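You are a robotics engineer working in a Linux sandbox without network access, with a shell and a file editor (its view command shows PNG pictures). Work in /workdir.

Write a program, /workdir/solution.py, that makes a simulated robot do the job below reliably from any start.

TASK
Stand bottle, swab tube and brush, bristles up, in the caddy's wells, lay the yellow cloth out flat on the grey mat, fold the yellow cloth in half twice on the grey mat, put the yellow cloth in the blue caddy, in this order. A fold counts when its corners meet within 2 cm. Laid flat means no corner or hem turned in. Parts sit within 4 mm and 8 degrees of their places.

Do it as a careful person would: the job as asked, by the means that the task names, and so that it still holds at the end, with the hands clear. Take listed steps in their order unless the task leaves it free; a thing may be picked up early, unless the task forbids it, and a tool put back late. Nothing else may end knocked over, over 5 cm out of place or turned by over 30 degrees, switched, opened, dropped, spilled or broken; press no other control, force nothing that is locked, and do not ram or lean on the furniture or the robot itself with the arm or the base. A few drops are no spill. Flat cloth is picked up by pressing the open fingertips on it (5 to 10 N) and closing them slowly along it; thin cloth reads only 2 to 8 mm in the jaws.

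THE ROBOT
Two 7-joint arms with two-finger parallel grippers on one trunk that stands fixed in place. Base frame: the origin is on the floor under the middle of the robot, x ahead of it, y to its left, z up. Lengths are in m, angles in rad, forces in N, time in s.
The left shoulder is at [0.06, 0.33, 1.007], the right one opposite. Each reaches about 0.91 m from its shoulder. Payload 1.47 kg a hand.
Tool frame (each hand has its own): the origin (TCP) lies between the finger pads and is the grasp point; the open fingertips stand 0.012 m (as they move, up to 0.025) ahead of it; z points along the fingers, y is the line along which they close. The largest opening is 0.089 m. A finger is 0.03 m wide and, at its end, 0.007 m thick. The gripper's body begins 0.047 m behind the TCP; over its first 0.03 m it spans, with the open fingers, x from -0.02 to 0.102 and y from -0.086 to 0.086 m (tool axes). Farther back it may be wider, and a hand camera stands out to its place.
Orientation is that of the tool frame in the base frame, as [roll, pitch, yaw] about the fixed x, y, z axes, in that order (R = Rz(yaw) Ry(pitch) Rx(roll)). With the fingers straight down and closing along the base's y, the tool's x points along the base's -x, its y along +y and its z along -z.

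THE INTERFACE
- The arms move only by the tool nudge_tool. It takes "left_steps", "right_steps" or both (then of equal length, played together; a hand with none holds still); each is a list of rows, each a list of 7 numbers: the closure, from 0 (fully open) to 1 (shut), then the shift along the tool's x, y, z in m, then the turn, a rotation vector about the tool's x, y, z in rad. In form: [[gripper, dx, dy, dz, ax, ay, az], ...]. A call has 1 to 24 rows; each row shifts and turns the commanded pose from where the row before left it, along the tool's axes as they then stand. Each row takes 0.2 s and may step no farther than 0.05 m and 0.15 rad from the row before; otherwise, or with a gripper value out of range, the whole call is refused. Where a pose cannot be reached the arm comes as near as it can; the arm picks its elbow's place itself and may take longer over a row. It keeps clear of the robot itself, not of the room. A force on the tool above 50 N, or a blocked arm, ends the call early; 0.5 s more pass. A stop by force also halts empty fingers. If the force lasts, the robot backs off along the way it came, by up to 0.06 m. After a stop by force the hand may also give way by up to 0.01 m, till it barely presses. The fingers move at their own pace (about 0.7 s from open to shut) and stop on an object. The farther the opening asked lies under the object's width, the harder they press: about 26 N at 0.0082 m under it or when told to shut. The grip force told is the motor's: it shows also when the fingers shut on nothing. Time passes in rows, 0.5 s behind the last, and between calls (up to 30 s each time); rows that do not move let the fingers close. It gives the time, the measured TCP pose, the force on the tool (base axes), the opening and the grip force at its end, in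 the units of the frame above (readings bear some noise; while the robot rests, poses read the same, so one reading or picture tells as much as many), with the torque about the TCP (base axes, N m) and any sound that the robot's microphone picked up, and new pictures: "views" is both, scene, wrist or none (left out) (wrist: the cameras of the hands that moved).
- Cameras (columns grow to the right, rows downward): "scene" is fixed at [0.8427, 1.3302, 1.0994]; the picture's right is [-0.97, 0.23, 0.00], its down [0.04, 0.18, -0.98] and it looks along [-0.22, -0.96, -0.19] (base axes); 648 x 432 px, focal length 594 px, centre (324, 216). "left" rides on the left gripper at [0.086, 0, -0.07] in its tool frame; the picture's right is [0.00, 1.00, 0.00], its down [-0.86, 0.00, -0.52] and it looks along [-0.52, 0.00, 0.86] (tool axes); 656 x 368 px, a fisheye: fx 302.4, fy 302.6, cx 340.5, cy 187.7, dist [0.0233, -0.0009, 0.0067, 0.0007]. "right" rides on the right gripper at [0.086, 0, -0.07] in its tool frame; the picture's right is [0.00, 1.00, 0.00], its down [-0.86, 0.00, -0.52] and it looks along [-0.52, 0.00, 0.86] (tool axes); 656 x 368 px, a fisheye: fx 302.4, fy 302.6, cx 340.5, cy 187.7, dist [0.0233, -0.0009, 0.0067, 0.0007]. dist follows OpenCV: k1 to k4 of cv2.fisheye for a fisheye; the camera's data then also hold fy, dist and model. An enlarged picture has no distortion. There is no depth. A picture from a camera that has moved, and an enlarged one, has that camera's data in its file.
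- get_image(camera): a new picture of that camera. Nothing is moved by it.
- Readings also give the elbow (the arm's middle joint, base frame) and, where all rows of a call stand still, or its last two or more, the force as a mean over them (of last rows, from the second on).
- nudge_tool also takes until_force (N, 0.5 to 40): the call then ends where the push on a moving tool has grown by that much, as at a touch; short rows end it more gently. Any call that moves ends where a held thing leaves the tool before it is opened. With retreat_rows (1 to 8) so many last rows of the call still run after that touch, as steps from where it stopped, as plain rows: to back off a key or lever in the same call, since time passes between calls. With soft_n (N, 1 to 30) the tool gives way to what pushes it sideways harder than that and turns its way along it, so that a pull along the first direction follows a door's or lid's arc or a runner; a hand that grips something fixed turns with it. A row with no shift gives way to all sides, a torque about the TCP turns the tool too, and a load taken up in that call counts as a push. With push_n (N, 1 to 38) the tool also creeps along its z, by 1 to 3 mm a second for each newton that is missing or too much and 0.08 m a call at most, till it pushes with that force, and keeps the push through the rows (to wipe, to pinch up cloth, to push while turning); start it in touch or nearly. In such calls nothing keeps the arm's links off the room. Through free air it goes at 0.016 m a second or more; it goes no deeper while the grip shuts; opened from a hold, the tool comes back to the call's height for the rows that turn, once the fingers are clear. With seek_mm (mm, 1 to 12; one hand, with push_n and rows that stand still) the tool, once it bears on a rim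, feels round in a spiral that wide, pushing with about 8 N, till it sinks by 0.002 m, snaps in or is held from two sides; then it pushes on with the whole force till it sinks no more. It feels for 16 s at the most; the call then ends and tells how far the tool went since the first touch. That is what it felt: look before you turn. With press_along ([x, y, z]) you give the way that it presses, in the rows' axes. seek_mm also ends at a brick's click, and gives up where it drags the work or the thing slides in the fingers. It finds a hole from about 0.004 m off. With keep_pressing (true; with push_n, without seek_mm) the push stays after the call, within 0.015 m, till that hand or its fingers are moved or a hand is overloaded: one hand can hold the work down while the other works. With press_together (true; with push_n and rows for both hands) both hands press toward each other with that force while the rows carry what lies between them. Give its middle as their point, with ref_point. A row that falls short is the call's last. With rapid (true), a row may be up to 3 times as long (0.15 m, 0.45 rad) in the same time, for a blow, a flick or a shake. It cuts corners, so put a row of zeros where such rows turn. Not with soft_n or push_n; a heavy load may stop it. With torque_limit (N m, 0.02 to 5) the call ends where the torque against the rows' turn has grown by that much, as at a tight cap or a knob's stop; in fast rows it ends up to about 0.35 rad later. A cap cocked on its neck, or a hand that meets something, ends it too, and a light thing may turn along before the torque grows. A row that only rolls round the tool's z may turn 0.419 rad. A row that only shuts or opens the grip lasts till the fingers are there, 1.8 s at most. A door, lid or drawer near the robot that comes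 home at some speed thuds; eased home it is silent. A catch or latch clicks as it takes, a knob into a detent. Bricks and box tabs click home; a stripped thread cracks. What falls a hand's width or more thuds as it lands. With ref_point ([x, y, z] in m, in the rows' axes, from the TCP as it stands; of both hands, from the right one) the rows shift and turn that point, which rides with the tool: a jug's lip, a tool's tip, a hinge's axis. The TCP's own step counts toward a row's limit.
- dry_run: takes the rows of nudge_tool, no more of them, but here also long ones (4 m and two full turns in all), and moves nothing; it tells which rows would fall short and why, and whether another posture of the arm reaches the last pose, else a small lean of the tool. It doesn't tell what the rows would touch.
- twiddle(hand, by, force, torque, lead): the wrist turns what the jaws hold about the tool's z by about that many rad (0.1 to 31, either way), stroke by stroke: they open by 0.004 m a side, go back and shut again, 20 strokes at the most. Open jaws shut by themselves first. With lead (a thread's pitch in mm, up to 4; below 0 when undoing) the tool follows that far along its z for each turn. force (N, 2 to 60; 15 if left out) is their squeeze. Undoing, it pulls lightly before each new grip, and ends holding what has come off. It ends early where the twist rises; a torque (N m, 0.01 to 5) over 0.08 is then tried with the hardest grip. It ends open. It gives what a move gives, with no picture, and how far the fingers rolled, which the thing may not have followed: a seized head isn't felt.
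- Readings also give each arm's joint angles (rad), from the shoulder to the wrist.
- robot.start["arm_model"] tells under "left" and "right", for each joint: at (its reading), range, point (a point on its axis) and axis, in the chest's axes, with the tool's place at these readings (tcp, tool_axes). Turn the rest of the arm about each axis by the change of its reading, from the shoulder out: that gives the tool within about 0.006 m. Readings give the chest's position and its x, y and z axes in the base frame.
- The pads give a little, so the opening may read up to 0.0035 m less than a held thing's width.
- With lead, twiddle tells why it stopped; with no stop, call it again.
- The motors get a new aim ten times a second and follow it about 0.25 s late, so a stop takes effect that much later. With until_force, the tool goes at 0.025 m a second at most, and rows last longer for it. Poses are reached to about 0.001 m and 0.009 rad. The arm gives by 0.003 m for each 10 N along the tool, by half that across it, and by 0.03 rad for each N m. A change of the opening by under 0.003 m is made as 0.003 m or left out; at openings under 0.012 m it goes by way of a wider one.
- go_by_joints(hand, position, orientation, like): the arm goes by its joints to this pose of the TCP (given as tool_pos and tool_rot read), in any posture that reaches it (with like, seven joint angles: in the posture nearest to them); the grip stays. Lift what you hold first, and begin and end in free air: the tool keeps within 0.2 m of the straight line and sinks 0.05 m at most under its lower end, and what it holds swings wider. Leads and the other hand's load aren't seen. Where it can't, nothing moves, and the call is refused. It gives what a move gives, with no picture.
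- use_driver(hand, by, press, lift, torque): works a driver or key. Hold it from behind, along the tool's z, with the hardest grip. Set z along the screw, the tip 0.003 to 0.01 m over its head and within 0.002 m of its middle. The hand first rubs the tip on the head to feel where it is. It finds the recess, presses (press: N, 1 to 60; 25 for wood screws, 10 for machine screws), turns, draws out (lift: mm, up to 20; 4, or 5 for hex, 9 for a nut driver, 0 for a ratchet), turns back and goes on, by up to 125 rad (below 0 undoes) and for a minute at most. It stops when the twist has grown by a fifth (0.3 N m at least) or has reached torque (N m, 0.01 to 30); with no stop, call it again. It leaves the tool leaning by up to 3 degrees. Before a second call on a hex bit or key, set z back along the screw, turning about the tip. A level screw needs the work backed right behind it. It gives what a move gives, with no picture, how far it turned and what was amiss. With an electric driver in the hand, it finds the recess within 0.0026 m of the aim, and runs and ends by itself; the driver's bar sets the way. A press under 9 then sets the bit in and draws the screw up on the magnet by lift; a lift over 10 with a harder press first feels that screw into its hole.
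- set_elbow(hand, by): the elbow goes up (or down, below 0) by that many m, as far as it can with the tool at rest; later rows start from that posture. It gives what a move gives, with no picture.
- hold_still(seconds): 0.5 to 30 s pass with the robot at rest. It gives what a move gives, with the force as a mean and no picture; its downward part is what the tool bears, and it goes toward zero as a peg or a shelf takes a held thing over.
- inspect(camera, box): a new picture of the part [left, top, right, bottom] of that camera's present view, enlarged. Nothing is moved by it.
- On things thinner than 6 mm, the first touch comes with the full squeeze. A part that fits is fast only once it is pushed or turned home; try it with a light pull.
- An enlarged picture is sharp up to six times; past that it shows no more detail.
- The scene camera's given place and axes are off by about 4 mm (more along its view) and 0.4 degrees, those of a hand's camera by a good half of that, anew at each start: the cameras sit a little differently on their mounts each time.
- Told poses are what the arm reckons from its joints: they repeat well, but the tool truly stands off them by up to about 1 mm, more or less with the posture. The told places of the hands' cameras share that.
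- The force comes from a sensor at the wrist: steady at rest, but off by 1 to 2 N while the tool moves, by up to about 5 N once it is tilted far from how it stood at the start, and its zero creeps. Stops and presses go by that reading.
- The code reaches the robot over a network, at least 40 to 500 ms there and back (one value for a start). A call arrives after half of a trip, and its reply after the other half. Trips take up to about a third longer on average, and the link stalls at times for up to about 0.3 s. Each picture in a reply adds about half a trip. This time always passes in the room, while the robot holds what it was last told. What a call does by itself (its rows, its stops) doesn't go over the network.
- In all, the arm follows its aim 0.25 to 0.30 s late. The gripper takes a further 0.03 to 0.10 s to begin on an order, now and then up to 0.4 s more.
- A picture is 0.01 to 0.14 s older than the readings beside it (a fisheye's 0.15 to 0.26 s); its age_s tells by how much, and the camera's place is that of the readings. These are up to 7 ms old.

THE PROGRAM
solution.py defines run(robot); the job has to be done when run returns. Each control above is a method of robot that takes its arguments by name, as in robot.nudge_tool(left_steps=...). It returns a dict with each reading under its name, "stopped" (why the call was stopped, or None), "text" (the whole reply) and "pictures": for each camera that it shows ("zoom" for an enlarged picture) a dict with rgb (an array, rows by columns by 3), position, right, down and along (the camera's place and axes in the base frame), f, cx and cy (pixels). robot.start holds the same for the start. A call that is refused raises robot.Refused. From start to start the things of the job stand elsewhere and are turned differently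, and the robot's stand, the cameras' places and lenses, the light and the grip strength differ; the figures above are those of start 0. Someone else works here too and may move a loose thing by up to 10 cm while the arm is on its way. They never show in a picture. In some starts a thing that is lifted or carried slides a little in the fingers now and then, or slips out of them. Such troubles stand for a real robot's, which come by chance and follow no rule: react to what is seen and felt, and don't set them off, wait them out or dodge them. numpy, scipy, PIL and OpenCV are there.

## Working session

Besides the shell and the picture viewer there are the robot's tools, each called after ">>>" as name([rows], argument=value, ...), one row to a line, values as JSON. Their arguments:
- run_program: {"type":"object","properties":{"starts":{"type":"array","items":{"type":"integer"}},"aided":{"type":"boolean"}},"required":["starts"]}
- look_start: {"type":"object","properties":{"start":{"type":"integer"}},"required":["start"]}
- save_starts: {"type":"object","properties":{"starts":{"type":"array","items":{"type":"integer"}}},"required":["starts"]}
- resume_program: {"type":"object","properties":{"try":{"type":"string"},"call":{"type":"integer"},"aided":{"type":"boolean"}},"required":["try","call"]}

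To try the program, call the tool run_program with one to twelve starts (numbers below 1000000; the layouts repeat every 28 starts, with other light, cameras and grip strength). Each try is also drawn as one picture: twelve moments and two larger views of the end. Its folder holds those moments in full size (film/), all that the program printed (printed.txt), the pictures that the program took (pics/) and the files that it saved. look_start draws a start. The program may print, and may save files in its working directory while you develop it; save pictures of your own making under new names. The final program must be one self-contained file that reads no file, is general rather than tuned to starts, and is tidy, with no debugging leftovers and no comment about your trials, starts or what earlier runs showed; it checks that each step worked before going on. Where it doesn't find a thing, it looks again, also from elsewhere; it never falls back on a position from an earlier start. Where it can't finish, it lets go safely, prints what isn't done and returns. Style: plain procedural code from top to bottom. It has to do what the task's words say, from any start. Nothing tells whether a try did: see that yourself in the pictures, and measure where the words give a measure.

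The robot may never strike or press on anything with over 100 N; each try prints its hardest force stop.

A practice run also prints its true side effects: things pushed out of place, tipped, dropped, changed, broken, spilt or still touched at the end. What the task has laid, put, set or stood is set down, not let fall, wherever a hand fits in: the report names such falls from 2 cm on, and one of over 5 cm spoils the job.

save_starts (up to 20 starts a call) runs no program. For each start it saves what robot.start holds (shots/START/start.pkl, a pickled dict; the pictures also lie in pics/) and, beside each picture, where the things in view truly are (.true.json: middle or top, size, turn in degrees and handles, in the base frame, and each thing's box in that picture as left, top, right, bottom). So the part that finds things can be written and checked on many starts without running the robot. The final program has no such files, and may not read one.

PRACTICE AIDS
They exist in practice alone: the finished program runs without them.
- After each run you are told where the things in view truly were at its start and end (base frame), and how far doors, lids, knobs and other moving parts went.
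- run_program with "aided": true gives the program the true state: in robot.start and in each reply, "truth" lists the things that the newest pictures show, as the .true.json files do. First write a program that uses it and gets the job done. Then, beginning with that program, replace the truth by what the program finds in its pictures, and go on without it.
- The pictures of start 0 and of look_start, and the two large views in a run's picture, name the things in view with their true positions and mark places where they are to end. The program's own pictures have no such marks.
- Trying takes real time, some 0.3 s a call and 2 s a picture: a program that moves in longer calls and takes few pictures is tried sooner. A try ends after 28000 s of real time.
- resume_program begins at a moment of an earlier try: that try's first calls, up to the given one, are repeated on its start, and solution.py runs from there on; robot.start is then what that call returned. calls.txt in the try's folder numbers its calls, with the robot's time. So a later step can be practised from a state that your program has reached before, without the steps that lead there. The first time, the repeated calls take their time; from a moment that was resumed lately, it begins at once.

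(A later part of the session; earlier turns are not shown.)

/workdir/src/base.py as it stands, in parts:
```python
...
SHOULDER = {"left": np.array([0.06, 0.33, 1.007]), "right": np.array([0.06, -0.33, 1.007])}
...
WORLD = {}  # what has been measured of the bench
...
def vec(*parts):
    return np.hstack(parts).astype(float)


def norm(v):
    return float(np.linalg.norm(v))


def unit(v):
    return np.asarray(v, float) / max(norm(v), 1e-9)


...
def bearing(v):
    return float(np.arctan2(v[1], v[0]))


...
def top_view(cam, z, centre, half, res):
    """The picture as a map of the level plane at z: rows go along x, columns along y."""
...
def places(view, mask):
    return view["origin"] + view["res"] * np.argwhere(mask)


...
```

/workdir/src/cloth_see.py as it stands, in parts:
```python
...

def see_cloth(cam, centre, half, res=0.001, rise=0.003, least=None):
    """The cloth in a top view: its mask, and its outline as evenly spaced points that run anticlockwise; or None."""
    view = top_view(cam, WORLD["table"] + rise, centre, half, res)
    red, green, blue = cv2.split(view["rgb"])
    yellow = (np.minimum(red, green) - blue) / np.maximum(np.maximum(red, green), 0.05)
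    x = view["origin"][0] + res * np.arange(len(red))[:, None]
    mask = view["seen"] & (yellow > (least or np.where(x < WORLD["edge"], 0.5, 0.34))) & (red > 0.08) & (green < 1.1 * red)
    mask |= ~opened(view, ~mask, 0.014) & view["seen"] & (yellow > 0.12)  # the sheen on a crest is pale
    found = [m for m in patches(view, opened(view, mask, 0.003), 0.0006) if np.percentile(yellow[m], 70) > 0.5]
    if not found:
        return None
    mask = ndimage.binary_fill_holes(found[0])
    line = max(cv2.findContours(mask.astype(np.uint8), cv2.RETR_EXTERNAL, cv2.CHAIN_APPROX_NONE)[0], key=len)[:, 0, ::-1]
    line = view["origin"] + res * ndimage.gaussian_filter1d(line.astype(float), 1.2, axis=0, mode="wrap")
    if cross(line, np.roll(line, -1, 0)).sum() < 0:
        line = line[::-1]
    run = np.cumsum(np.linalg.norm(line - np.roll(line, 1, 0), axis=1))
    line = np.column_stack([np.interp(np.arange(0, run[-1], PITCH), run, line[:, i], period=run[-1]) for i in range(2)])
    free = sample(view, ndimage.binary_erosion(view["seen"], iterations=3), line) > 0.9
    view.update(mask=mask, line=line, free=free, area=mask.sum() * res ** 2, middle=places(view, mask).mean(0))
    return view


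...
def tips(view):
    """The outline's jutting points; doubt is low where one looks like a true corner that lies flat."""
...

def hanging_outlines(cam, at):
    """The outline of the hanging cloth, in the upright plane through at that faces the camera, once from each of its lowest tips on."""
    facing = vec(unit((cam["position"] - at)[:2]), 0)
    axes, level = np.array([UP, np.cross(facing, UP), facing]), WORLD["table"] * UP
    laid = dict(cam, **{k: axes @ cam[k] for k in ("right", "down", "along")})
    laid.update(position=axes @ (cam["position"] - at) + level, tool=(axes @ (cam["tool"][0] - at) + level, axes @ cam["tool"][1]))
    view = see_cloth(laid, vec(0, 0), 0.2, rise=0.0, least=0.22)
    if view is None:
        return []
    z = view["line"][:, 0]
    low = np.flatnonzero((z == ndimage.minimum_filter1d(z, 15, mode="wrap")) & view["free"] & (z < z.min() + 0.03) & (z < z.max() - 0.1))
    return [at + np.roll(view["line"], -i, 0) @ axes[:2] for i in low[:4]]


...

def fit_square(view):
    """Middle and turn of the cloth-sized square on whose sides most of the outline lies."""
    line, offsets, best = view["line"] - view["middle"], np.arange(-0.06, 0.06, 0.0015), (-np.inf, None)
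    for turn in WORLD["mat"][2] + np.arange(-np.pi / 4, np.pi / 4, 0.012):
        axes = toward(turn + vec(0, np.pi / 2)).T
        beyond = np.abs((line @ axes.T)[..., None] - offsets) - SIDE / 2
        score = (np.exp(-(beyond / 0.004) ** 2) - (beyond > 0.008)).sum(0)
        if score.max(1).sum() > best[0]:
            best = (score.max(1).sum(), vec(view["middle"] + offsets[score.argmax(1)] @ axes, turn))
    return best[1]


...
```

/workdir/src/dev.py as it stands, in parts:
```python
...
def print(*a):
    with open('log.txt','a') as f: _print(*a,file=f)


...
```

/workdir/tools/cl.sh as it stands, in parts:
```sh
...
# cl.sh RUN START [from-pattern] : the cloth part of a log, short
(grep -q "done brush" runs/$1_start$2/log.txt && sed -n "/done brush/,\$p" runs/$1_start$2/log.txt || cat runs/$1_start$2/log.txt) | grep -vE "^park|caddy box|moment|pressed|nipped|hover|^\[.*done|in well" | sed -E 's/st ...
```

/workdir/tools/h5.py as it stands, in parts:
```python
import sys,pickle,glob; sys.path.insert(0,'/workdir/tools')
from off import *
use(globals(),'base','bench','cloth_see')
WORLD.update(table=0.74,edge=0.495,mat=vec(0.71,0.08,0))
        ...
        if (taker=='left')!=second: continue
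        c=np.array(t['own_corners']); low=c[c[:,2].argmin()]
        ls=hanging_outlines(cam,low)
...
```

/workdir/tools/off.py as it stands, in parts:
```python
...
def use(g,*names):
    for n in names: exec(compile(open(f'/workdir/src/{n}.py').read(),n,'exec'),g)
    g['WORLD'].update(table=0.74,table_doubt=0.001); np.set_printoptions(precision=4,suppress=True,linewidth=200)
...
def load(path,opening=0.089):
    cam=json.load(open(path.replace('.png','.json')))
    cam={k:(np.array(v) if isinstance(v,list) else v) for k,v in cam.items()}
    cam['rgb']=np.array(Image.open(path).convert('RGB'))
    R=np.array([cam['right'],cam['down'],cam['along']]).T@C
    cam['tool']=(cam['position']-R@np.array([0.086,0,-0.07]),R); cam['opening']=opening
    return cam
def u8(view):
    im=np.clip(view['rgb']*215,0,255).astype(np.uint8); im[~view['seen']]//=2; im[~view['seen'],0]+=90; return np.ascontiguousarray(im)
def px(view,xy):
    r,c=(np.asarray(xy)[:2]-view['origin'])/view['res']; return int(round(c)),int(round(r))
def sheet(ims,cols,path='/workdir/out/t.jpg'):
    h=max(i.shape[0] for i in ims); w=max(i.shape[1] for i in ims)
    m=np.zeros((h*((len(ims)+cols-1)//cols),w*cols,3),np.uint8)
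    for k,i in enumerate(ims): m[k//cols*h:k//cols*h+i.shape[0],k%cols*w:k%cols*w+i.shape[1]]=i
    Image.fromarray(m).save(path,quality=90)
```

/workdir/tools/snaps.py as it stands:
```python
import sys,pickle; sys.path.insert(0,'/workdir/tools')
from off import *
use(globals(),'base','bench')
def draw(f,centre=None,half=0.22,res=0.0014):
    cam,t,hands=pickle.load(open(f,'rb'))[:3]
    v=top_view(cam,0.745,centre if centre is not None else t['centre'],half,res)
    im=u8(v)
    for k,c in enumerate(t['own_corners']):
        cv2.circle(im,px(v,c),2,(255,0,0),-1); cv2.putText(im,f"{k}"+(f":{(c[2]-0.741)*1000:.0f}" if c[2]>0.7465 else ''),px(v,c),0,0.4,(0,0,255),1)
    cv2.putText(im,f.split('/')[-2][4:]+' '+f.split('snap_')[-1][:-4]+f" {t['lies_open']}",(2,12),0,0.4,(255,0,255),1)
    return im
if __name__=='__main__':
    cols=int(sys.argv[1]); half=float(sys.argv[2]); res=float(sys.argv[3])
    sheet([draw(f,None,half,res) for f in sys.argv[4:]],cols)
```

View /workdir/out/t.jpg

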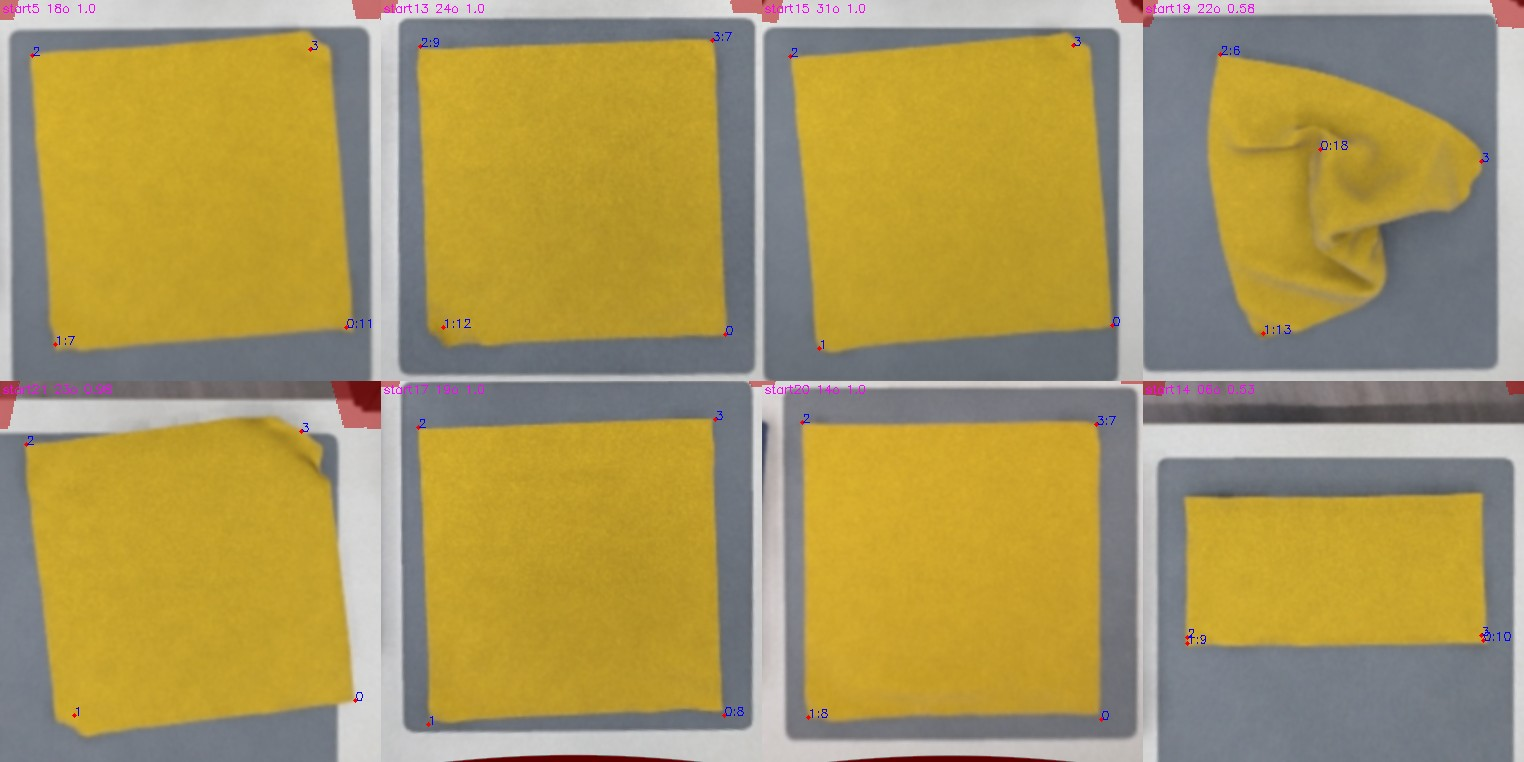

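```bash
cd /workdir; for s in 059_start5 071_start13 071_start15 071_start21 059_start3 071_start16 071_start14 059_start8; do echo "== $s"; sed -n '/done brush/,$p' runs/$s/log.txt | grep -E "first|kite|pinched|span|@0[1-4]|hover" | head -11 | sed -E 's/np.float64//g; s/array//g; s/open [0-9.]* top [0-9.]* //; s/  */ /g' | cut -c1-170; done; grep -n "OFF =\|DEPTH =" src/old_cloth_move*.py | cut -c1-150
```

```text
== 059_start5
 @01o [[784,443,1],[841,381,17],[837,345,27],[653,420,1]] {'12': 38}
 first [0.6302 0.4265] 2.5
 hover left [0.6302 0.4265] [-0.0084 -0.0135] 0.0
 pinched left 0.036000000000000004 0.0023
 @02k [[697,113,3],[722,-31,8],[589,128,3],[765,288,4]] 
 kite [(([0.5889, 0.129 ]), 0.219, 0.7), (([ 0.7244, -0.0284]), 0.318, 1.5), (([0.8021, 0.009 ]), 0.287, 3.7)]
 hover right [0.5889 0.129 ] [-0.0013 -0.0006] 0.0
 pinched right 0.036000000000000004 0.002
 span 0.220 pull 2.00
 @03o [[820,236,3],[849,-34,8],[559,-46,16],[595,195,3]] 
 @04o [[818,235,3],[849,-34,8],[561,-63,5],[596,189,3]] 
== 071_start13
 @01o [[809,399,1],[841,312,1],[821,309,15],[645,448,1]] {'12': 25}
 first [0.6441 0.4466] 1.9 None
 hover left [0.6441 0.4466] [-0.0017 0.0008] 0.0
 pinched left 0.036000000000000004 0.0028
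 @02k [[697,81,8],[683,-41,6],[562,128,3],[752,289,5]] 
 kite [(([0.564 , 0.1283]), 0.234, 0.6), (([ 0.6824, -0.0399]), 0.334, 2.0)]
 hover right [0.564 0.1283] [-0.0016 0. ] 0.0
 pinched right 0.036000000000000004 0.0015
 hover right [0.5624 0.1284] [0.0152 0.002 ] 0.0
 pinched right 0.045 0.0024
 span 0.217 pull 2.40
== 071_start15
 @01o [[828,393,1],[864,334,18],[840,307,27],[660,429,1]] {'12': 37}
 first [0.6531 0.4357] 2.4 None
 hover left [0.6531 0.4357] [-0.0036 -0.0042] 0.0
 pinched left 0.036000000000000004 0.0023
 @02k [[708,112,3],[704,-31,3],[574,129,3],[751,290,12]] 
 kite [(([ 0.7053, -0.0296]), 0.323, 0.9), (([0.7972, 0.037 ]), 0.261, 4.5), (([0.5769, 0.1283]), 0.231, 0.6)]
 hover right [0.5769 0.1283] [-0.0014 -0.001 ] 0.0
 pinched right 0.036000000000000004 0.0023
 span 0.238 pull 2.25
 @03o [[842,248,3],[845,-46,3],[553,-51,3],[565,206,3]] 
 @04o [[842,248,3],[845,-46,3],[550,-55,3],[564,226,3]] 
== 071_start21
 @01o [[780,403,1],[832,339,13],[798,313,46],[642,447,1]] {'12': 54}
 first [0.637 0.4466] 3.1 None
 hover left [0.637 0.4466] [0.0045 0.002 ] 0.0
 pinched left 0.036000000000000004 0.0024
 @02k [[707,80,3],[606,-1,12],[580,117,3],[739,301,1]] 
 kite [(([0.5813, 0.1168]), 0.232, 0.9), (([0.6085, 0.0001]), 0.317, 9.7), (([0.7744, 0.0601]), 0.235, 6.0)]
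 hover right [0.5813 0.1168] [-0.0011 -0.0002] 0.0
 pinched right 0.036000000000000004 0.0019
 span 0.225 pull 2.15
 @03o [[842,227,4],[837,-67,3],[554,-55,7],[575,191,3]] 
 @04o [[843,228,4],[834,-66,3],[544,-57,5],[579,206,3]] 
== 059_start3
 @01o [[813,425,1],[849,359,20],[834,333,28],[655,467,1]] {'12': 31}
 first [0.6532 0.4594] 2.2
 hover left [0.6532 0.4594] [0.0017 0.0044] 0.0
 pinched left 0.036000000000000004 0.0027
 @02k [[710,77,3],[604,-4,7],[583,113,3],[751,291,3]] 
 kite [(([0.584 , 0.1137]), 0.233, 1.5), (([ 0.6046, -0.0014]), 0.32, 9.2), (([0.7699, 0.0601]), 0.233, 2.6)]
 hover right [0.584 0.1137] [-0.001 -0.0015] 0.0
 pinched right 0.036000000000000004 0.002
 span 0.234 pull 2.75
 @03o [[842,240,3],[843,-54,3],[550,-55,3],[573,221,3]] 
 @04o [[799,274,2],[839,-21,3],[548,-58,3],[522,225,2]] 
== 071_start16
 @01o [[835,461,1],[889,349,1],[857,342,17],[671,480,1]] {'12': 36}
 first [0.6702 0.4764] 3.4 None
 hover left [0.6702 0.4764] [-0.0022 0.0023] 0.0
 pinched left 0.036000000000000004 0.0027
 @02k [[699,229,3],[747,9,13],[551,187,3],[749,347,6]] 
 kite [(([0.5513, 0.1878]), 0.244, 1.4), (([0.7494, 0.0079]), 0.335, 3.7)]
 hover right [0.5513 0.1878] [-0.0005 -0.0013] 0.1
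 pinched right 0.036000000000000004 0.0019
 span 0.236 pull 2.30
 @03o [[840,294,3],[845,8,13],[560,-1,3],[561,263,3]] 
 @04o [[841,294,3],[845,8,13],[559,-14,3],[553,281,7]] 
== 071_start14
 @01o [[826,408,1],[850,289,1],[862,322,1],[657,437,1]] {'12': 35}
 first [0.6563 0.4337] 2.9 None
 hover left [0.6563 0.4337] [0.0011 0.0023] 0.0
 pinched left 0.036000000000000004 0.0023
 @02k [[714,65,14],[703,-25,3],[561,113,3],[742,292,10]] 
 kite [(([0.5618, 0.115 ]), 0.249, 0.8), (([0.6639, 0.0214]), 0.28, 14.5), (([ 0.7155, -0.0298]), 0.322, 2.3)]
 hover right [0.5618 0.115 ] [-0.0021 -0.0017] 0.0
 pinched right 0.036000000000000004 0.002
 span 0.245 pull 3.40
 @03o [[842,223,12],[843,-71,6],[563,-64,3],[562,217,3]] 
 @04o [[839,226,12],[839,-68,6],[549,-62,3],[549,232,5]] 
== 059_start8
 @01o [[761,498,1],[820,436,1],[807,422,32],[604,513,1]] {'12': 36}
 first [0.6049 0.51 ] 1.9
 hover left [0.6049 0.51 ] [-0.0009 0.0026] 0.0
 pinched left 0.036000000000000004 0.0032
 @02k [[699,184,3],[712,1,7],[574,153,3],[739,341,14]] 
 kite [(([0.5757, 0.1541]), 0.247, 0.6), (([0.669 , 0.0669]), 0.282, 10.5), (([0.7126, 0.0008]), 0.341, 1.7), (([0.801 , 0.0762]), 0.272, 6.7)]
 hover right [0.5757 0.1541] [-0.0013 0. ] 0.05
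 pinched right 0.036000000000000004 0.0019
 span 0.247 pull 1.85
 @03o [[840,281,7],[850,-10,9],[559,-16,3],[556,261,7]] 
 @04o [[840,281,7],[848,-11,9],[551,-20,3],[546,274,7]] 
src/old_cloth_move10.py:3:OFF = 0.005  # how far beyond the cloth's edge the outer finger comes down
src/old_cloth_move10.py:4:DEPTH = 0.033  # how far inside that edge the inner finger does
src/old_cloth_move2.py:3:OFF = 0.005  # how far beyond the cloth's edge the outer finger comes down
src/old_cloth_move2.py:4:DEPTH = 0.033  # how far inside that edge the inner finger does
src/old_cloth_move3.py:3:OFF = 0.005  # how far beyond the cloth's edge the outer finger comes down
src/old_cloth_move3.py:4:DEPTH = 0.033  # how far inside that edge the inner finger does
src/old_cloth_move4.py:3:OFF = 0.005  # how far beyond the cloth's edge the outer finger comes down
src/old_cloth_move4.py:4:DEPTH = 0.033  # how far inside that edge the inner finger does
src/old_cloth_move5.py:3:OFF = 0.005  # how far beyond the cloth's edge the outer finger comes down
src/old_cloth_move5.py:4:DEPTH = 0.033  # how far inside that edge the inner finger does
src/old_cloth_move6.py:3:OFF = 0.005  # how far beyond the cloth's edge the outer finger comes down
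src/old_cloth_move6.py:4:DEPTH = 0.033  # how far inside that edge the inner finger does
src/old_cloth_move7.py:3:OFF = 0.005  # how far beyond the cloth's edge the outer finger comes down
src/old_cloth_move7.py:4:DEPTH = 0.033  # how far inside that edge the inner finger does
src/old_cloth_move8.py:3:OFF = 0.005  # how far beyond the cloth's edge the outer finger comes down
src/old_cloth_move8.py:4:DEPTH = 0.033  # how far inside that edge the inner finger does
src/old_cloth_move9.py:3:OFF = 0.005  # how far beyond the cloth's edge the outer finger comes down
src/old_cloth_move9.py:4:DEPTH = 0.041  # how far inside that edge the inner finger does
```

```bash
cd /workdir; python3 tools/snaps.py 6 0.2 0.0015 $(for s in 059_start5 071_start13 071_start15 071_start21 059_start3 071_start16 071_start14 059_start8; do ls runs/$s/snap_0[1-3]*.pkl; done)
```

```text
(no output)
```

View /workdir/out/t.jpg

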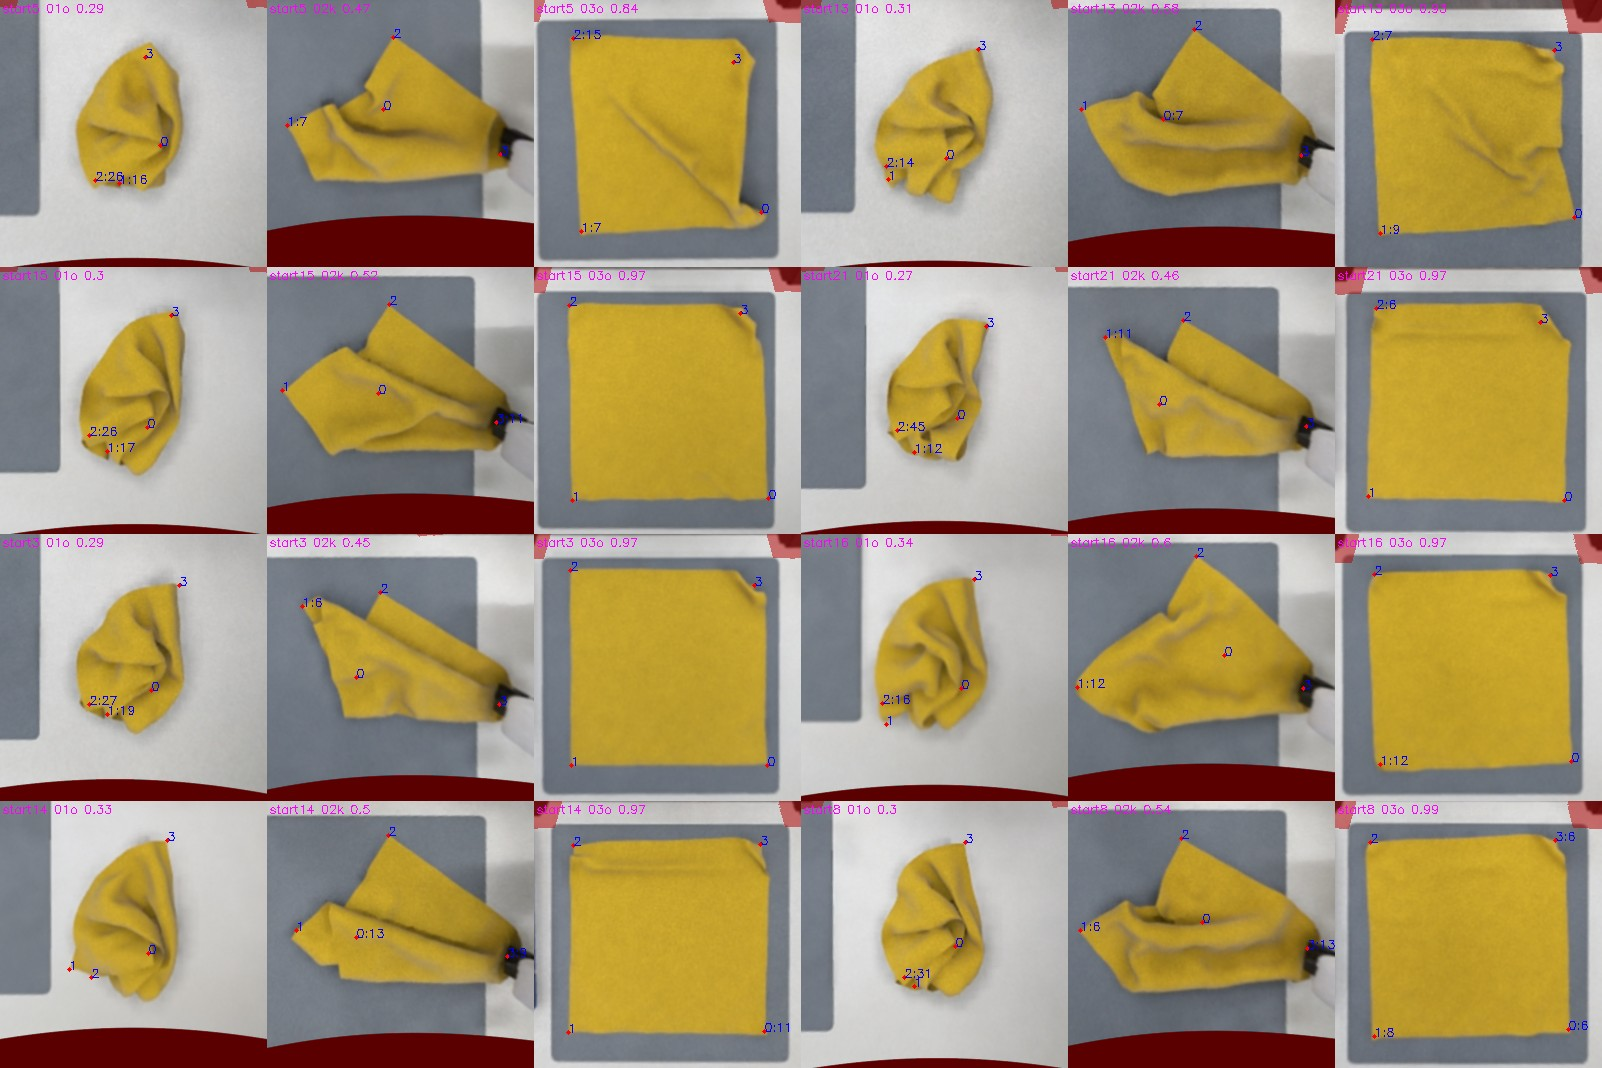

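```bash
cd /workdir; python3 tools/snaps.py 6 0.2 0.0015 $(for s in 059_start2 059_start11 071_start17 071_start19 071_start20 071_start23 059_start6 059_start0; do ls runs/$s/snap_0[1-3]*.pkl; done); for s in 059_start2 059_start11 071_start17 071_start19 071_start20 071_start23; do echo "== $s"; sed -n '/done brush/,$p' runs/$s/log.txt | grep -E "first|kite|pinched|span|@0[1-2]" | head -7 | sed -E 's/np.float64//g; s/array//g; s/open [0-9.]* top [0-9.]* //; s/  */ /g' | cut -c1-170; done
```

```text
== 059_start2
 @01o [[787,468,1],[857,396,29],[834,377,44],[643,454,1]] {'12': 33}
 first [0.6396 0.4531] 1.1
 pinched left 0.036000000000000004 0.0028
 @02k [[708,99,6],[686,-46,9],[650,222,3],[750,292,12]] 
 kite [(([0.8031, 0.0509]), 0.254, 7.0)]
 pinched right 0.036000000000000004 0.0024
 span 0.258 pull 2.30
== 059_start11
 @01o [[803,418,1],[856,328,1],[830,313,6],[647,420,1]] {'12': 30}
 first [0.7583 0.2907] 5.1
 pinched left 0.036000000000000004 0.0084
 @02k [[742,6,3],[679,52,3],[674,317,33],[782,178,20]] 
 kite [(([0.7435, 0.0075]), 0.283, 2.5), (([0.7955, 0.0364]), 0.26, 4.3)]
 pinched right 0.036000000000000004 0.0016
 span 0.281 pull 0.55
== 071_start17
 @01o [[821,419,1],[863,350,19],[851,314,21],[666,437,1]] {'12': 38}
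 first [0.6861 0.4508] 6.7 None
 pinched left 0.036000000000000004 0.0024
 @02k [[737,184,3],[693,-31,3],[690,63,3],[722,308,14]] 
 kite [(([ 0.6911, -0.0301]), 0.327, 0.8), (([0.6406, 0.0584]), 0.255, 3.2)]
 pinched right 0.036000000000000004 0.0044
 span 0.255 pull -0.05
== 071_start19
 @01o [[773,412,1],[834,347,2],[796,315,19],[623,445,1]] {'12': 53}
 first [0.6253 0.4445] 1.7 None
 pinched left 0.036000000000000004 0.0024
 @02k [[685,104,4],[705,6,4],[612,67,3],[736,295,13]] 
 kite [(([0.6122, 0.0659]), 0.26, 1.1), (([ 0.6793, -0.0055]), 0.305, 5.6), (([ 0.7341, -0.0263]), 0.32, 6.2), (([ 0.7829, -0.0055]), 0.303, 4.3)]
 pinched right 0.036000000000000004 0.002
 first [0.6307 0.0175] 2.9 None
== 071_start20
 @01o [[779,406,1],[839,322,19],[807,309,8],[627,417,1]] {'12': 36}
 first [0.655 0.4309] 9.2 None
 pinched left 0.036000000000000004 0.0027
 @02k [[739,128,33],[713,-30,8],[630,71,3],[702,296,25]] 
 kite [(([0.6298, 0.0644]), 0.249, 4.7), (([ 0.7127, -0.0286]), 0.319, 0.4)]
 pinched right 0.036000000000000004 0.0024
 span 0.301 pull 0.10
== 071_start23
 @01o [[804,424,1],[843,360,17],[829,351,45],[643,467,1]] {'12': 33}
 first [0.6465 0.4602] 2.9 None
 pinched left 0.036000000000000004 0.0036
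 @02k [[732,87,20],[616,-28,3],[622,80,3],[745,295,5]] 
 kite [(([ 0.6154, -0.0291]), 0.341, 1.2), (([0.779 , 0.0701]), 0.225, 10.8), (([0.584 , 0.0494]), 0.284, 4.2)]
 pinched right 0.036000000000000004 0.0024
 span 0.321 pull 0.35
```

View /workdir/out/t.jpg

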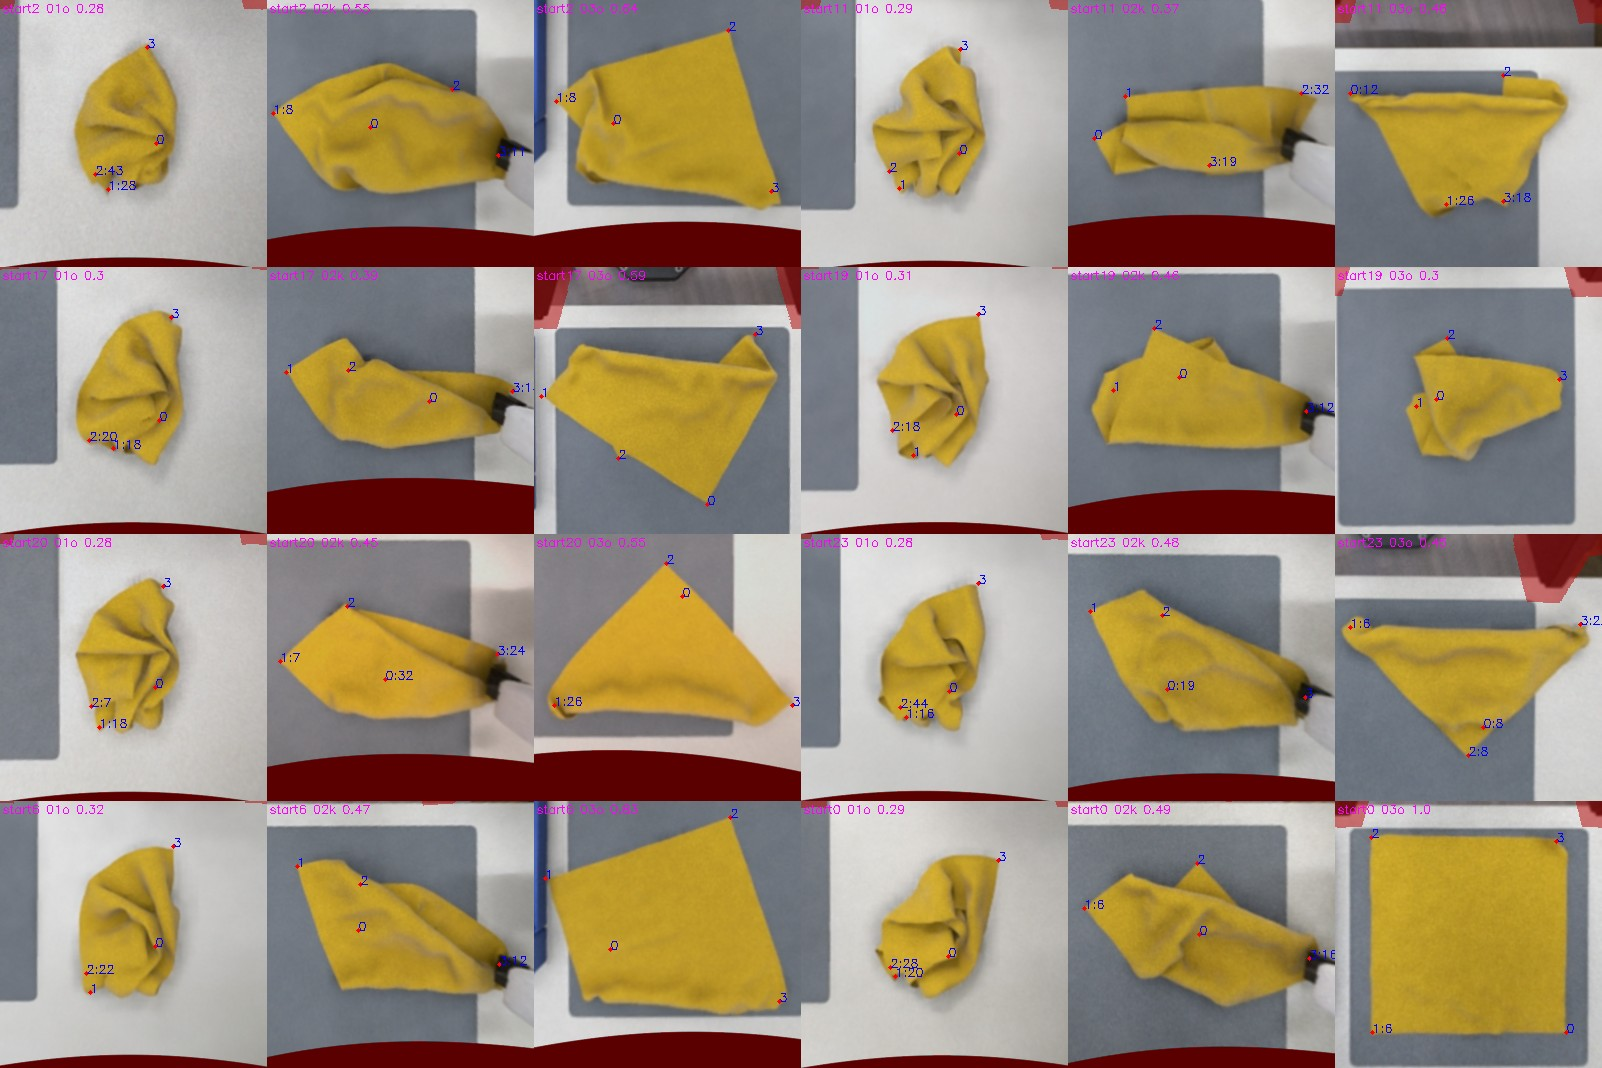

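```bash
cd /workdir; for s in 071_start12 071_start16 071_start14 071_start18 071_start22 071_start17 071_start20; do echo "== $s"; sed -n '/ridge/,$p' runs/$s/log.txt | grep -E "@|raised|nipped|pressed|folded\?|moment" | head -19 | sed -E 's/np.float64//g; s/array//g; s/open [0-9.]* top [0-9.]* //; s/ gf=[^ ]*//g; s/stop= \| //; s/\b0\.([0-9]{4})/.\1/g; s/  */ /g' | tr -d "'" | grep -v "moment\|pressed" | cut -c1-190; done
```

```text
== 071_start12
 @07o [[710,-67,6],[711,-64,3],[697,234,3],[714,228,3]] {01: 4, 23: 18}
 folded? 1 [.0006 .0031] 0.97 ruffle 0.025
[472.9] nipped l p=[ 0.683 -.0364 .7691] w=.0069 F=[-1.1, -2.3, 7.2]
[472.9] nipped r p=[ .5749 -.0311 .7695] w=.0057 F=[0.9, -4.3, 7.9]
 @raised [[708,-31,13],[704,-50,3],[700,231,3],[715,222,3]] {01: 22, 23: 17}
[474.6] raised l p=[ .6835 -.0319 .7748] w=.0024 F=[0.9, 0.9, 2.3] | r p=[ .5732 -.0284 .7764] w=.0024 F=[0.4, -0.3, 1.1]
 @down [[708,-31,13],[704,-50,3],[700,231,3],[715,222,3]] {01: 22, 23: 17}
 @08o [[704,-59,3],[706,-54,3],[700,231,3],[715,222,3]] {01: 5, 23: 17}
 folded? 1 [ .0009 -.0133] 0.957 ruffle 0.048
== 071_start16
 @07o [[716,276,7],[716,-17,13],[715,-23,7],[714,274,3]] {03: 5, 12: 9}
 folded? 1 [.0031 .0056] 0.967 ruffle 0.018
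[611.0] nipped l p=[.6905 .0082 .7689] w=.0106 F=[-0.9, -3.3, 7.5]
[611.0] nipped r p=[.5826 .0104 .7686] w=.0042 F=[-0.2, -5.1, 6.5]
 @raised [[719,271,7],[707,14,26],[700,10,21],[716,269,3]] {03: 5, 12: 9}
[612.8] raised l p=[0.689 .0117 .7737] w=.0106 F=[0.3, -0.2, -0.2] | r p=[.5801 .0125 .7766] w=.0023 F=[0.2, -1.2, -0.4]
 @down [[720,269,8],[710,237,45],[668,130,18],[717,267,3]] {01: 50, 03: 6, 13: 52}
 @folded [[720,269,8],[675,212,12],[668,130,18],[717,267,3]] {03: 6}
 @08o [[720,269,8],[675,212,12],[668,130,18],[717,267,3]] {03: 6}
 folded? 2 [.0063 .0179] 0.839 ruffle 0.202
[652.2] nipped l p=[.6432 .1696 .7718] w=.0027 F=[0.7, 3.6, 7.8]
== 071_start14
 @06o [[713,229,11],[716,-67,10],[710,-67,6],[708,227,3]] {03: 10, 12: 7}
 folded? 1 [.0012 .0026] 0.982 ruffle 0.019
[563.4] nipped l p=[ .6914 -.0343 .7697] w=.0075 F=[-0.1, -2.9, 6.5]
[563.4] nipped r p=[ .5777 -.0349 .7686] w=.0067 F=[-0.5, -3.0, 5.0]
 @raised [[716,223,12],[707,-29,21],[703,-29,3],[709,226,3]] {03: 12, 12: 18}
[565.5] raised l p=[ .6907 -.0302 .7751] w=.0035 F=[0.0, 0.1, 1.2] | r p=[ .5765 -0.032 .7771] w=.0032 F=[0.4, 0.1, 0.3]
 @down [[715,223,13],[709,189,39],[702,175,26],[709,226,3]] {01: 43, 02: 51, 03: 12, 12: 20, 13: 52, 23: 56}
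 @folded [[716,224,7],[713,228,7],[704,208,26],[709,226,3]] {01: 5, 02: 28, 03: 8, 12: 29, 13: 6, 23: 30}
 @07o [[716,224,7],[713,228,7],[704,208,26],[709,226,3]] {01: 5, 02: 28, 03: 8, 12: 29, 13: 6, 23: 30}
 folded? 2 [0.005 .0008] 0.955 ruffle 0.060
 @patted [[716,224,6],[713,231,5],[708,218,13],[709,226,3]] {01: 8, 02: 12, 03: 8, 12: 16, 13: 7, 23: 13}
 @08c [[716,224,6],[713,231,5],[708,218,13],[709,226,3]] {01: 8, 02: 12, 03: 8, 12: 16, 13: 7, 23: 13}
 @09o [[716,224,6],[713,231,5],[708,218,13],[709,226,3]] {01: 8, 02: 12, 03: 8, 12: 16, 13: 7, 23: 13}
== 071_start18
 @05o [[709,231,18],[711,-65,4],[708,-69,3],[710,224,6]] {03: 14, 12: 5}
 folded? 1 [.0033 .0071] 0.972 ruffle 0.022
[807.9] nipped l p=[ .6863 -.0354 .7695] w=.0048 F=[-1.9, -1.9, 7.8]
[807.9] nipped r p=[ .5726 -.0312 .7688] w=.0044 F=[0.6, -4.7, 6.0]
 @raised [[711,225,18],[707,-32,12],[706,-31,8],[711,221,7]] {03: 12, 12: 4}
[810.0] raised l p=[ .6862 -.0322 .7747] w=.0048 F=[-0.7, 0.9, -0.1] | r p=[ .5706 -.0295 .7767] w=.0024 F=[0.4, -1.6, -0.4]
 @down [[711,224,17],[710,181,33],[708,177,28],[710,220,6]] {01: 46, 02: 48, 03: 12, 12: 7, 13: 47, 23: 48}
 @folded [[713,225,8],[711,216,24],[707,208,25],[711,222,3]] {01: 18, 02: 25, 03: 6, 12: 9, 13: 22, 23: 26}
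 @06o [[713,225,8],[711,216,24],[707,208,25],[711,222,3]] {01: 18, 02: 25, 03: 6, 12: 9, 13: 22, 23: 26}
 folded? 2 [ 0.006 -.0013] 0.962 ruffle 0.041
 @patted [[713,225,7],[711,229,16],[708,218,21],[711,222,3]] {01: 10, 02: 16, 03: 5, 12: 12, 13: 15, 23: 19}
 @07c [[713,225,7],[711,229,16],[708,218,21],[711,222,3]] {01: 10, 02: 16, 03: 5, 12: 12, 13: 15, 23: 19}
 @08o [[713,225,7],[711,229,16],[708,218,21],[711,222,3]] {01: 10, 02: 16, 03: 5, 12: 12, 13: 15, 23: 19}
== 071_start22
 @05o [[709,236,8],[715,-58,10],[711,-62,7],[709,236,6]] {03: 2, 12: 6}
 folded? 1 [.0015 0.001 ] 0.973 ruffle 0.022
[550.2] nipped l p=[ 0.691 -0.028 .7697] w=.0072 F=[-0.5, -2.6, 7.0]
[550.2] nipped r p=[ 0.577 -.0283 .7684] w=.0060 F=[-0.7, -3.0, 6.5]
 @raised [[708,232,8],[710,-24,20],[706,-25,3],[709,233,7]] {03: 2, 12: 17}
[551.5] raised l p=[ .6911 -.0245 .7754] w=.0053 F=[-0.4, -0.1, 0.0] | r p=[ .5761 -0.026 .7768] w=.0043 F=[0.2, 0.2, 0.4]
 @down [[707,230,8],[710,195,38],[704,180,26],[708,232,7]] {01: 46, 02: 53, 03: 2, 12: 20, 13: 48, 23: 56}
 @folded [[708,230,8],[708,215,28],[711,203,28],[709,231,7]] {01: 25, 02: 34, 03: 2, 12: 12, 13: 26, 23: 35}
 @06o [[708,230,8],[708,215,28],[711,203,28],[709,231,7]] {01: 25, 02: 34, 03: 2, 12: 12, 13: 26, 23: 35}
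 folded? 2 [ .0067 -.0009] 0.972 ruffle 0.049
 @patted [[709,230,8],[711,231,17],[713,219,19],[710,231,7]] {01: 9, 02: 16, 03: 2, 12: 12, 13: 10, 23: 17}
 @07c [[709,230,8],[711,231,17],[713,219,19],[710,231,7]] {01: 9, 02: 16, 03: 2, 12: 12, 13: 10, 23: 17}
 @08o [[709,230,8],[711,231,17],[713,219,19],[710,231,7]] {01: 9, 02: 16, 03: 2, 12: 12, 13: 10, 23: 17}
== 071_start17
 @20o [[719,232,11],[718,-65,3],[716,-67,3],[715,231,5]] {03: 7, 12: 3}
 folded? 1 [-0. -0.001] 0.977 ruffle 0.022
[833.5] nipped l p=[ 0.688 -.0322 .7702] w=.0071 F=[-0.1, -3.7, 7.0]
[833.5] nipped r p=[ .5771 -.0283 .7682] w=.0044 F=[0.2, -2.9, 4.5]
 @raised [[721,226,11],[716,-28,15],[713,-26,6],[717,227,5]] {03: 7, 12: 10}
[835.5] raised l p=[ .6877 -.0269 .7733] w=.0044 F=[-0.4, -0.2, 0.3] | r p=[ .5752 -.0263 .7771] w=.0041 F=[0.6, -0.7, -0.4]
 @down [[721,226,11],[716,186,35],[712,178,28],[717,227,5]] {01: 47, 02: 52, 03: 7, 12: 11, 13: 51, 23: 54}
 @folded [[721,226,9],[712,214,24],[712,208,25],[718,227,3]] {01: 21, 02: 26, 03: 7, 12: 6, 13: 25, 23: 30}
 @21o [[721,226,9],[712,214,24],[712,208,25],[718,227,3]] {01: 21, 02: 26, 03: 7, 12: 6, 13: 25, 23: 30}
 folded? 2 [ .0022 -0.003 ] 0.985 ruffle 0.045
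 @patted [[721,226,8],[713,225,22],[712,221,20],[719,227,3]] {01: 16, 02: 16, 03: 5, 12: 5, 13: 20, 23: 19}
 @22c [[721,226,8],[713,225,22],[712,221,20],[719,227,3]] {01: 16, 02: 16, 03: 5, 12: 5, 13: 20, 23: 19}
 @23o [[721,226,8],[713,225,22],[712,221,20],[719,227,3]] {01: 16, 02: 16, 03: 5, 12: 5, 13: 20, 23: 19}
== 071_start20
 @15o [[715,228,8],[712,-63,12],[714,-70,8],[711,226,3]] {03: 7, 12: 8}
 folded? 1 [-.0006 -.0004] 0.98 ruffle 0.011
[727.9] nipped l p=[ .6875 -.0347 .7707] w=.0065 F=[0.4, -3.4, 7.5]
[727.9] nipped r p=[ .5763 -.0322 .7683] w=.0061 F=[-0.3, -2.6, 6.0]
 @raised [[719,221,8],[703,-29,15],[709,-29,4],[710,225,3]] {03: 11, 12: 13}
[729.2] raised l p=[ .6867 -.0305 .7749] w=.0048 F=[-0.2, -0.5, 0.3] | r p=[ .5749 -.0317 .7766] w=.0061 F=[-0.3, -0.3, 0.2]
 @down [[719,221,9],[700,186,34],[705,176,26],[710,224,3]] {01: 47, 02: 50, 03: 11, 12: 14, 13: 50, 23: 53}
 @folded [[719,221,9],[696,209,26],[709,203,25],[711,225,3]] {01: 31, 02: 26, 03: 11, 12: 14, 13: 32, 23: 31}
 @16o [[719,221,9],[696,209,26],[709,203,25],[711,225,3]] {01: 31, 02: 26, 03: 11, 12: 14, 13: 32, 23: 31}
 folded? 2 [ .0039 -0.002 ] 0.965 ruffle 0.059
 @patted [[720,221,8],[704,225,21],[711,216,19],[712,226,3]] {01: 21, 02: 15, 03: 11, 12: 12, 13: 20, 23: 19}
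 @17c [[720,221,8],[704,225,21],[711,216,19],[712,226,3]] {01: 21, 02: 15, 03: 11, 12: 12, 13: 20, 23: 19}
 @18o [[720,221,8],[704,225,21],[711,216,19],[712,226,3]] {01: 21, 02: 15, 03: 11, 12: 12, 13: 20, 23: 19}
```

```bash
cd /workdir; cp src/cloth_move.py src/old_cloth_move11.py; cp src/cloth_see.py src/old_cloth_see11.py; cat tools/off.py; cat > tools/first.py <<'E'
import sys,pickle,glob; sys.path.insert(0,'/workdir/tools')
from off import *
use(globals(),'base','bench','cloth_see')
WORLD.update(table=0.74,edge=0.495,mat=vec(0.71,0.08,0))
seen=set(); ims=[]
for f in sorted(glob.glob('runs/059_*/snap_01o.pkl')+glob.glob('runs/071_*/snap_01o.pkl')+glob.glob('runs/078_*/snap_01o.pkl')):
    s=int(f.split('start')[1].split('/')[0])
    if s in seen: continue
    seen.add(s)
    cam,t,hands=pickle.load(open(f,'rb'))[:3]
    v=see_cloth(cam,t['centre'],0.34); v['tips']=tips(v)
    c=np.array(t['own_corners'])[3,:2]
    line=v['line']; jut=np.linalg.norm(line-v['middle'],axis=1)
    xy,inw=likely_corner(v)
    print(s,'off',np.round((xy-c)*1000), round(bearing(inw),2), [(round(1000*norm(k['at']-c)),round(float(k['doubt']),1)) for k in v['tips']])
    w=top_view(cam,0.745,c+vec(0.04,-0.02),0.09,0.0008); im=u8(w)
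    cv2.circle(im,px(w,c),2,(255,0,0),-1); cv2.line(im,px(w,xy+0.013*inw),px(w,xy+0.059*inw),(0,0,255),1); cv2.putText(im,str(s),(2,12),0,0.4,(255,0,255),1); ims.append(im)
sheet(ims,6)
E
python3 - <<'E'
s=open('/workdir/src/cloth_see.py').read()
a=s.index('def hanging_outlines'); b=s.index('def fit_square')
s=s[:a]+'''def likely_corner(view):
    """The point of the outline that is likeliest to be near a corner and easy to reach, and the way into the cloth from it."""
    line = view["line"]
    jut = np.linalg.norm(line - view["middle"], axis=1) - 0.6 * np.maximum(np.linalg.norm(line - SHOULDER["left"][:2], axis=1), 0.55)
    for tip in view["tips"]:
        jut[tip["index"]] += 0.012 * max(4 - tip["doubt"], 0) ** 2
    xy, body = line[np.argmax(jut)], places(view, view["mask"])
    return xy, unit(body[np.linalg.norm(body - xy, axis=1) < 0.06].mean(0) - xy)


'''+s[b:]
s=s.replace("def see_cloth(cam, centre, half, res=0.001, rise=0.003, least=None):","def see_cloth(cam, centre, half, res=0.001):").replace('WORLD["table"] + rise, centre','WORLD["table"] + 0.003, centre').replace('(least or np.where(x < WORLD["edge"], 0.5, 0.34))','np.where(x < WORLD["edge"], 0.5, 0.34)')
open('/workdir/src/cloth_see.py','w').write(s)
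E
python3 tools/first.py
```

```text
# offline access to the program's functions and to saved pictures
import json,glob,numpy as np,cv2,os
from PIL import Image
from scipy.spatial.transform import Rotation as Rot
def use(g,*names):
    for n in names: exec(compile(open(f'/workdir/src/{n}.py').read(),n,'exec'),g)
    g['WORLD'].update(table=0.74,table_doubt=0.001); np.set_printoptions(precision=4,suppress=True,linewidth=200)
C=np.array([[0,1,0],[-0.8567,0,-0.5158],[-0.5158,0,0.8567]])
def load(path,opening=0.089):
    cam=json.load(open(path.replace('.png','.json')))
    cam={k:(np.array(v) if isinstance(v,list) else v) for k,v in cam.items()}
    cam['rgb']=np.array(Image.open(path).convert('RGB'))
    R=np.array([cam['right'],cam['down'],cam['along']]).T@C
    cam['tool']=(cam['position']-R@np.array([0.086,0,-0.07]),R); cam['opening']=opening
    return cam
def u8(view):
    im=np.clip(view['rgb']*215,0,255).astype(np.uint8); im[~view['seen']]//=2; im[~view['seen'],0]+=90; return np.ascontiguousarray(im)
def px(view,xy):
    r,c=(np.asarray(xy)[:2]-view['origin'])/view['res']; return int(round(c)),int(round(r))
def sheet(ims,cols,path='/workdir/out/t.jpg'):
    h=max(i.shape[0] for i in ims); w=max(i.shape[1] for i in ims)
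    m=np.zeros((h*((len(ims)+cols-1)//cols),w*cols,3),np.uint8)
    for k,i in enumerate(ims): m[k//cols*h:k//cols*h+i.shape[0],k%cols*w:k%cols*w+i.shape[1]]=i
    Image.fromarray(m).save(path,quality=90)
0 off [ 3. -2.] -0.96 [(197, 8.3), (228, 10.2), (238, 19.9), (231, 6.8), (1, 3.1)]
10 off [ -2. -11.] -0.52 [(238, 6.2), (229, 9.9), (4, 4.2)]
11 off [ -3. -21.] -0.12 [(107, 14.7), (169, 5.2), (232, 10.6), (218, 9.7), (3, 11.9)]
2 off [-2. -0.] -0.27 [(222, 9.4), (222, 18.5), (212, 8.6), (192, 9.9), (4, 1.2)]
3 off [ 1. -8.] -0.71 [(233, 4.9), (231, 5.5), (8, 2.3)]
4 off [-1. -1.] -0.44 [(232, 9.5), (226, 12.6), (2, 3.4)]
5 off [-21.   8.] -0.22 [(208, 5.5), (199, 13.1), (189, 9.7), (56, 8.7), (24, 2.4)]
6 off [ 7. -2.] -0.83 [(254, 4.2), (224, 7.9), (4, 3.1)]
7 off [ 3. -1.] -0.7 [(230, 12.4), (206, 5.2), (1, 2.4)]
8 off [ 4. -3.] -0.61 [(235, 7.3), (231, 6.9), (3, 2.0)]
9 off [ 2. -1.] -0.4 [(234, 10.7), (247, 14.8), (244, 6.9), (1, 3.4)]
12 off [ -5. -25.] -0.45 [(234, 5.2), (3, 4.0)]
13 off [ 2. -2.] -0.51 [(243, 15.4), (233, 5.5), (2, 1.8)]
14 off [ 3. -3.] -0.63 [(239, 2.3), (239, 12.8), (242, 7.7), (3, 3.1)]
15 off [-5.  5.] -0.58 [(235, 6.6), (244, 5.9), (10, 2.3)]
16 off [ 2. -5.] -0.69 [(251, 5.5), (235, 14.8), (227, 12.7), (4, 3.5)]
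17 off [ -9. -20.] -0.25 [(225, 7.2), (225, 3.0), (24, 6.8), (4, 8.5)]
18 off [  2. -23.] -0.05 [(23, 9.1), (229, 8.3), (239, 9.1), (224, 7.4), (14, 4.4)]
19 off [ 4. -1.] -0.67 [(180, 5.8), (240, 7.3), (232, 5.6), (2, 1.5)]
20 off [-10. -17.] -0.28 [(233, 10.8), (211, 6.5), (31, 9.2), (14, 5.2)]
21 off [-3. -2.] -0.95 [(217, 7.8), (224, 10.2), (204, 5.2), (5, 2.9)]
22 off [ 2. -4.] -0.61 [(251, 4.0), (232, 8.0), (46, 7.5), (5, 3.1)]
23 off [ 4. -5.] -0.58 [(229, 7.6), (238, 10.6), (221, 11.4), (152, 13.5), (7, 3.1)]
1 off [ 3. -6.] -0.82 [(239, 5.9), (239, 11.5), (242, 6.2), (7, 5.0)]
```

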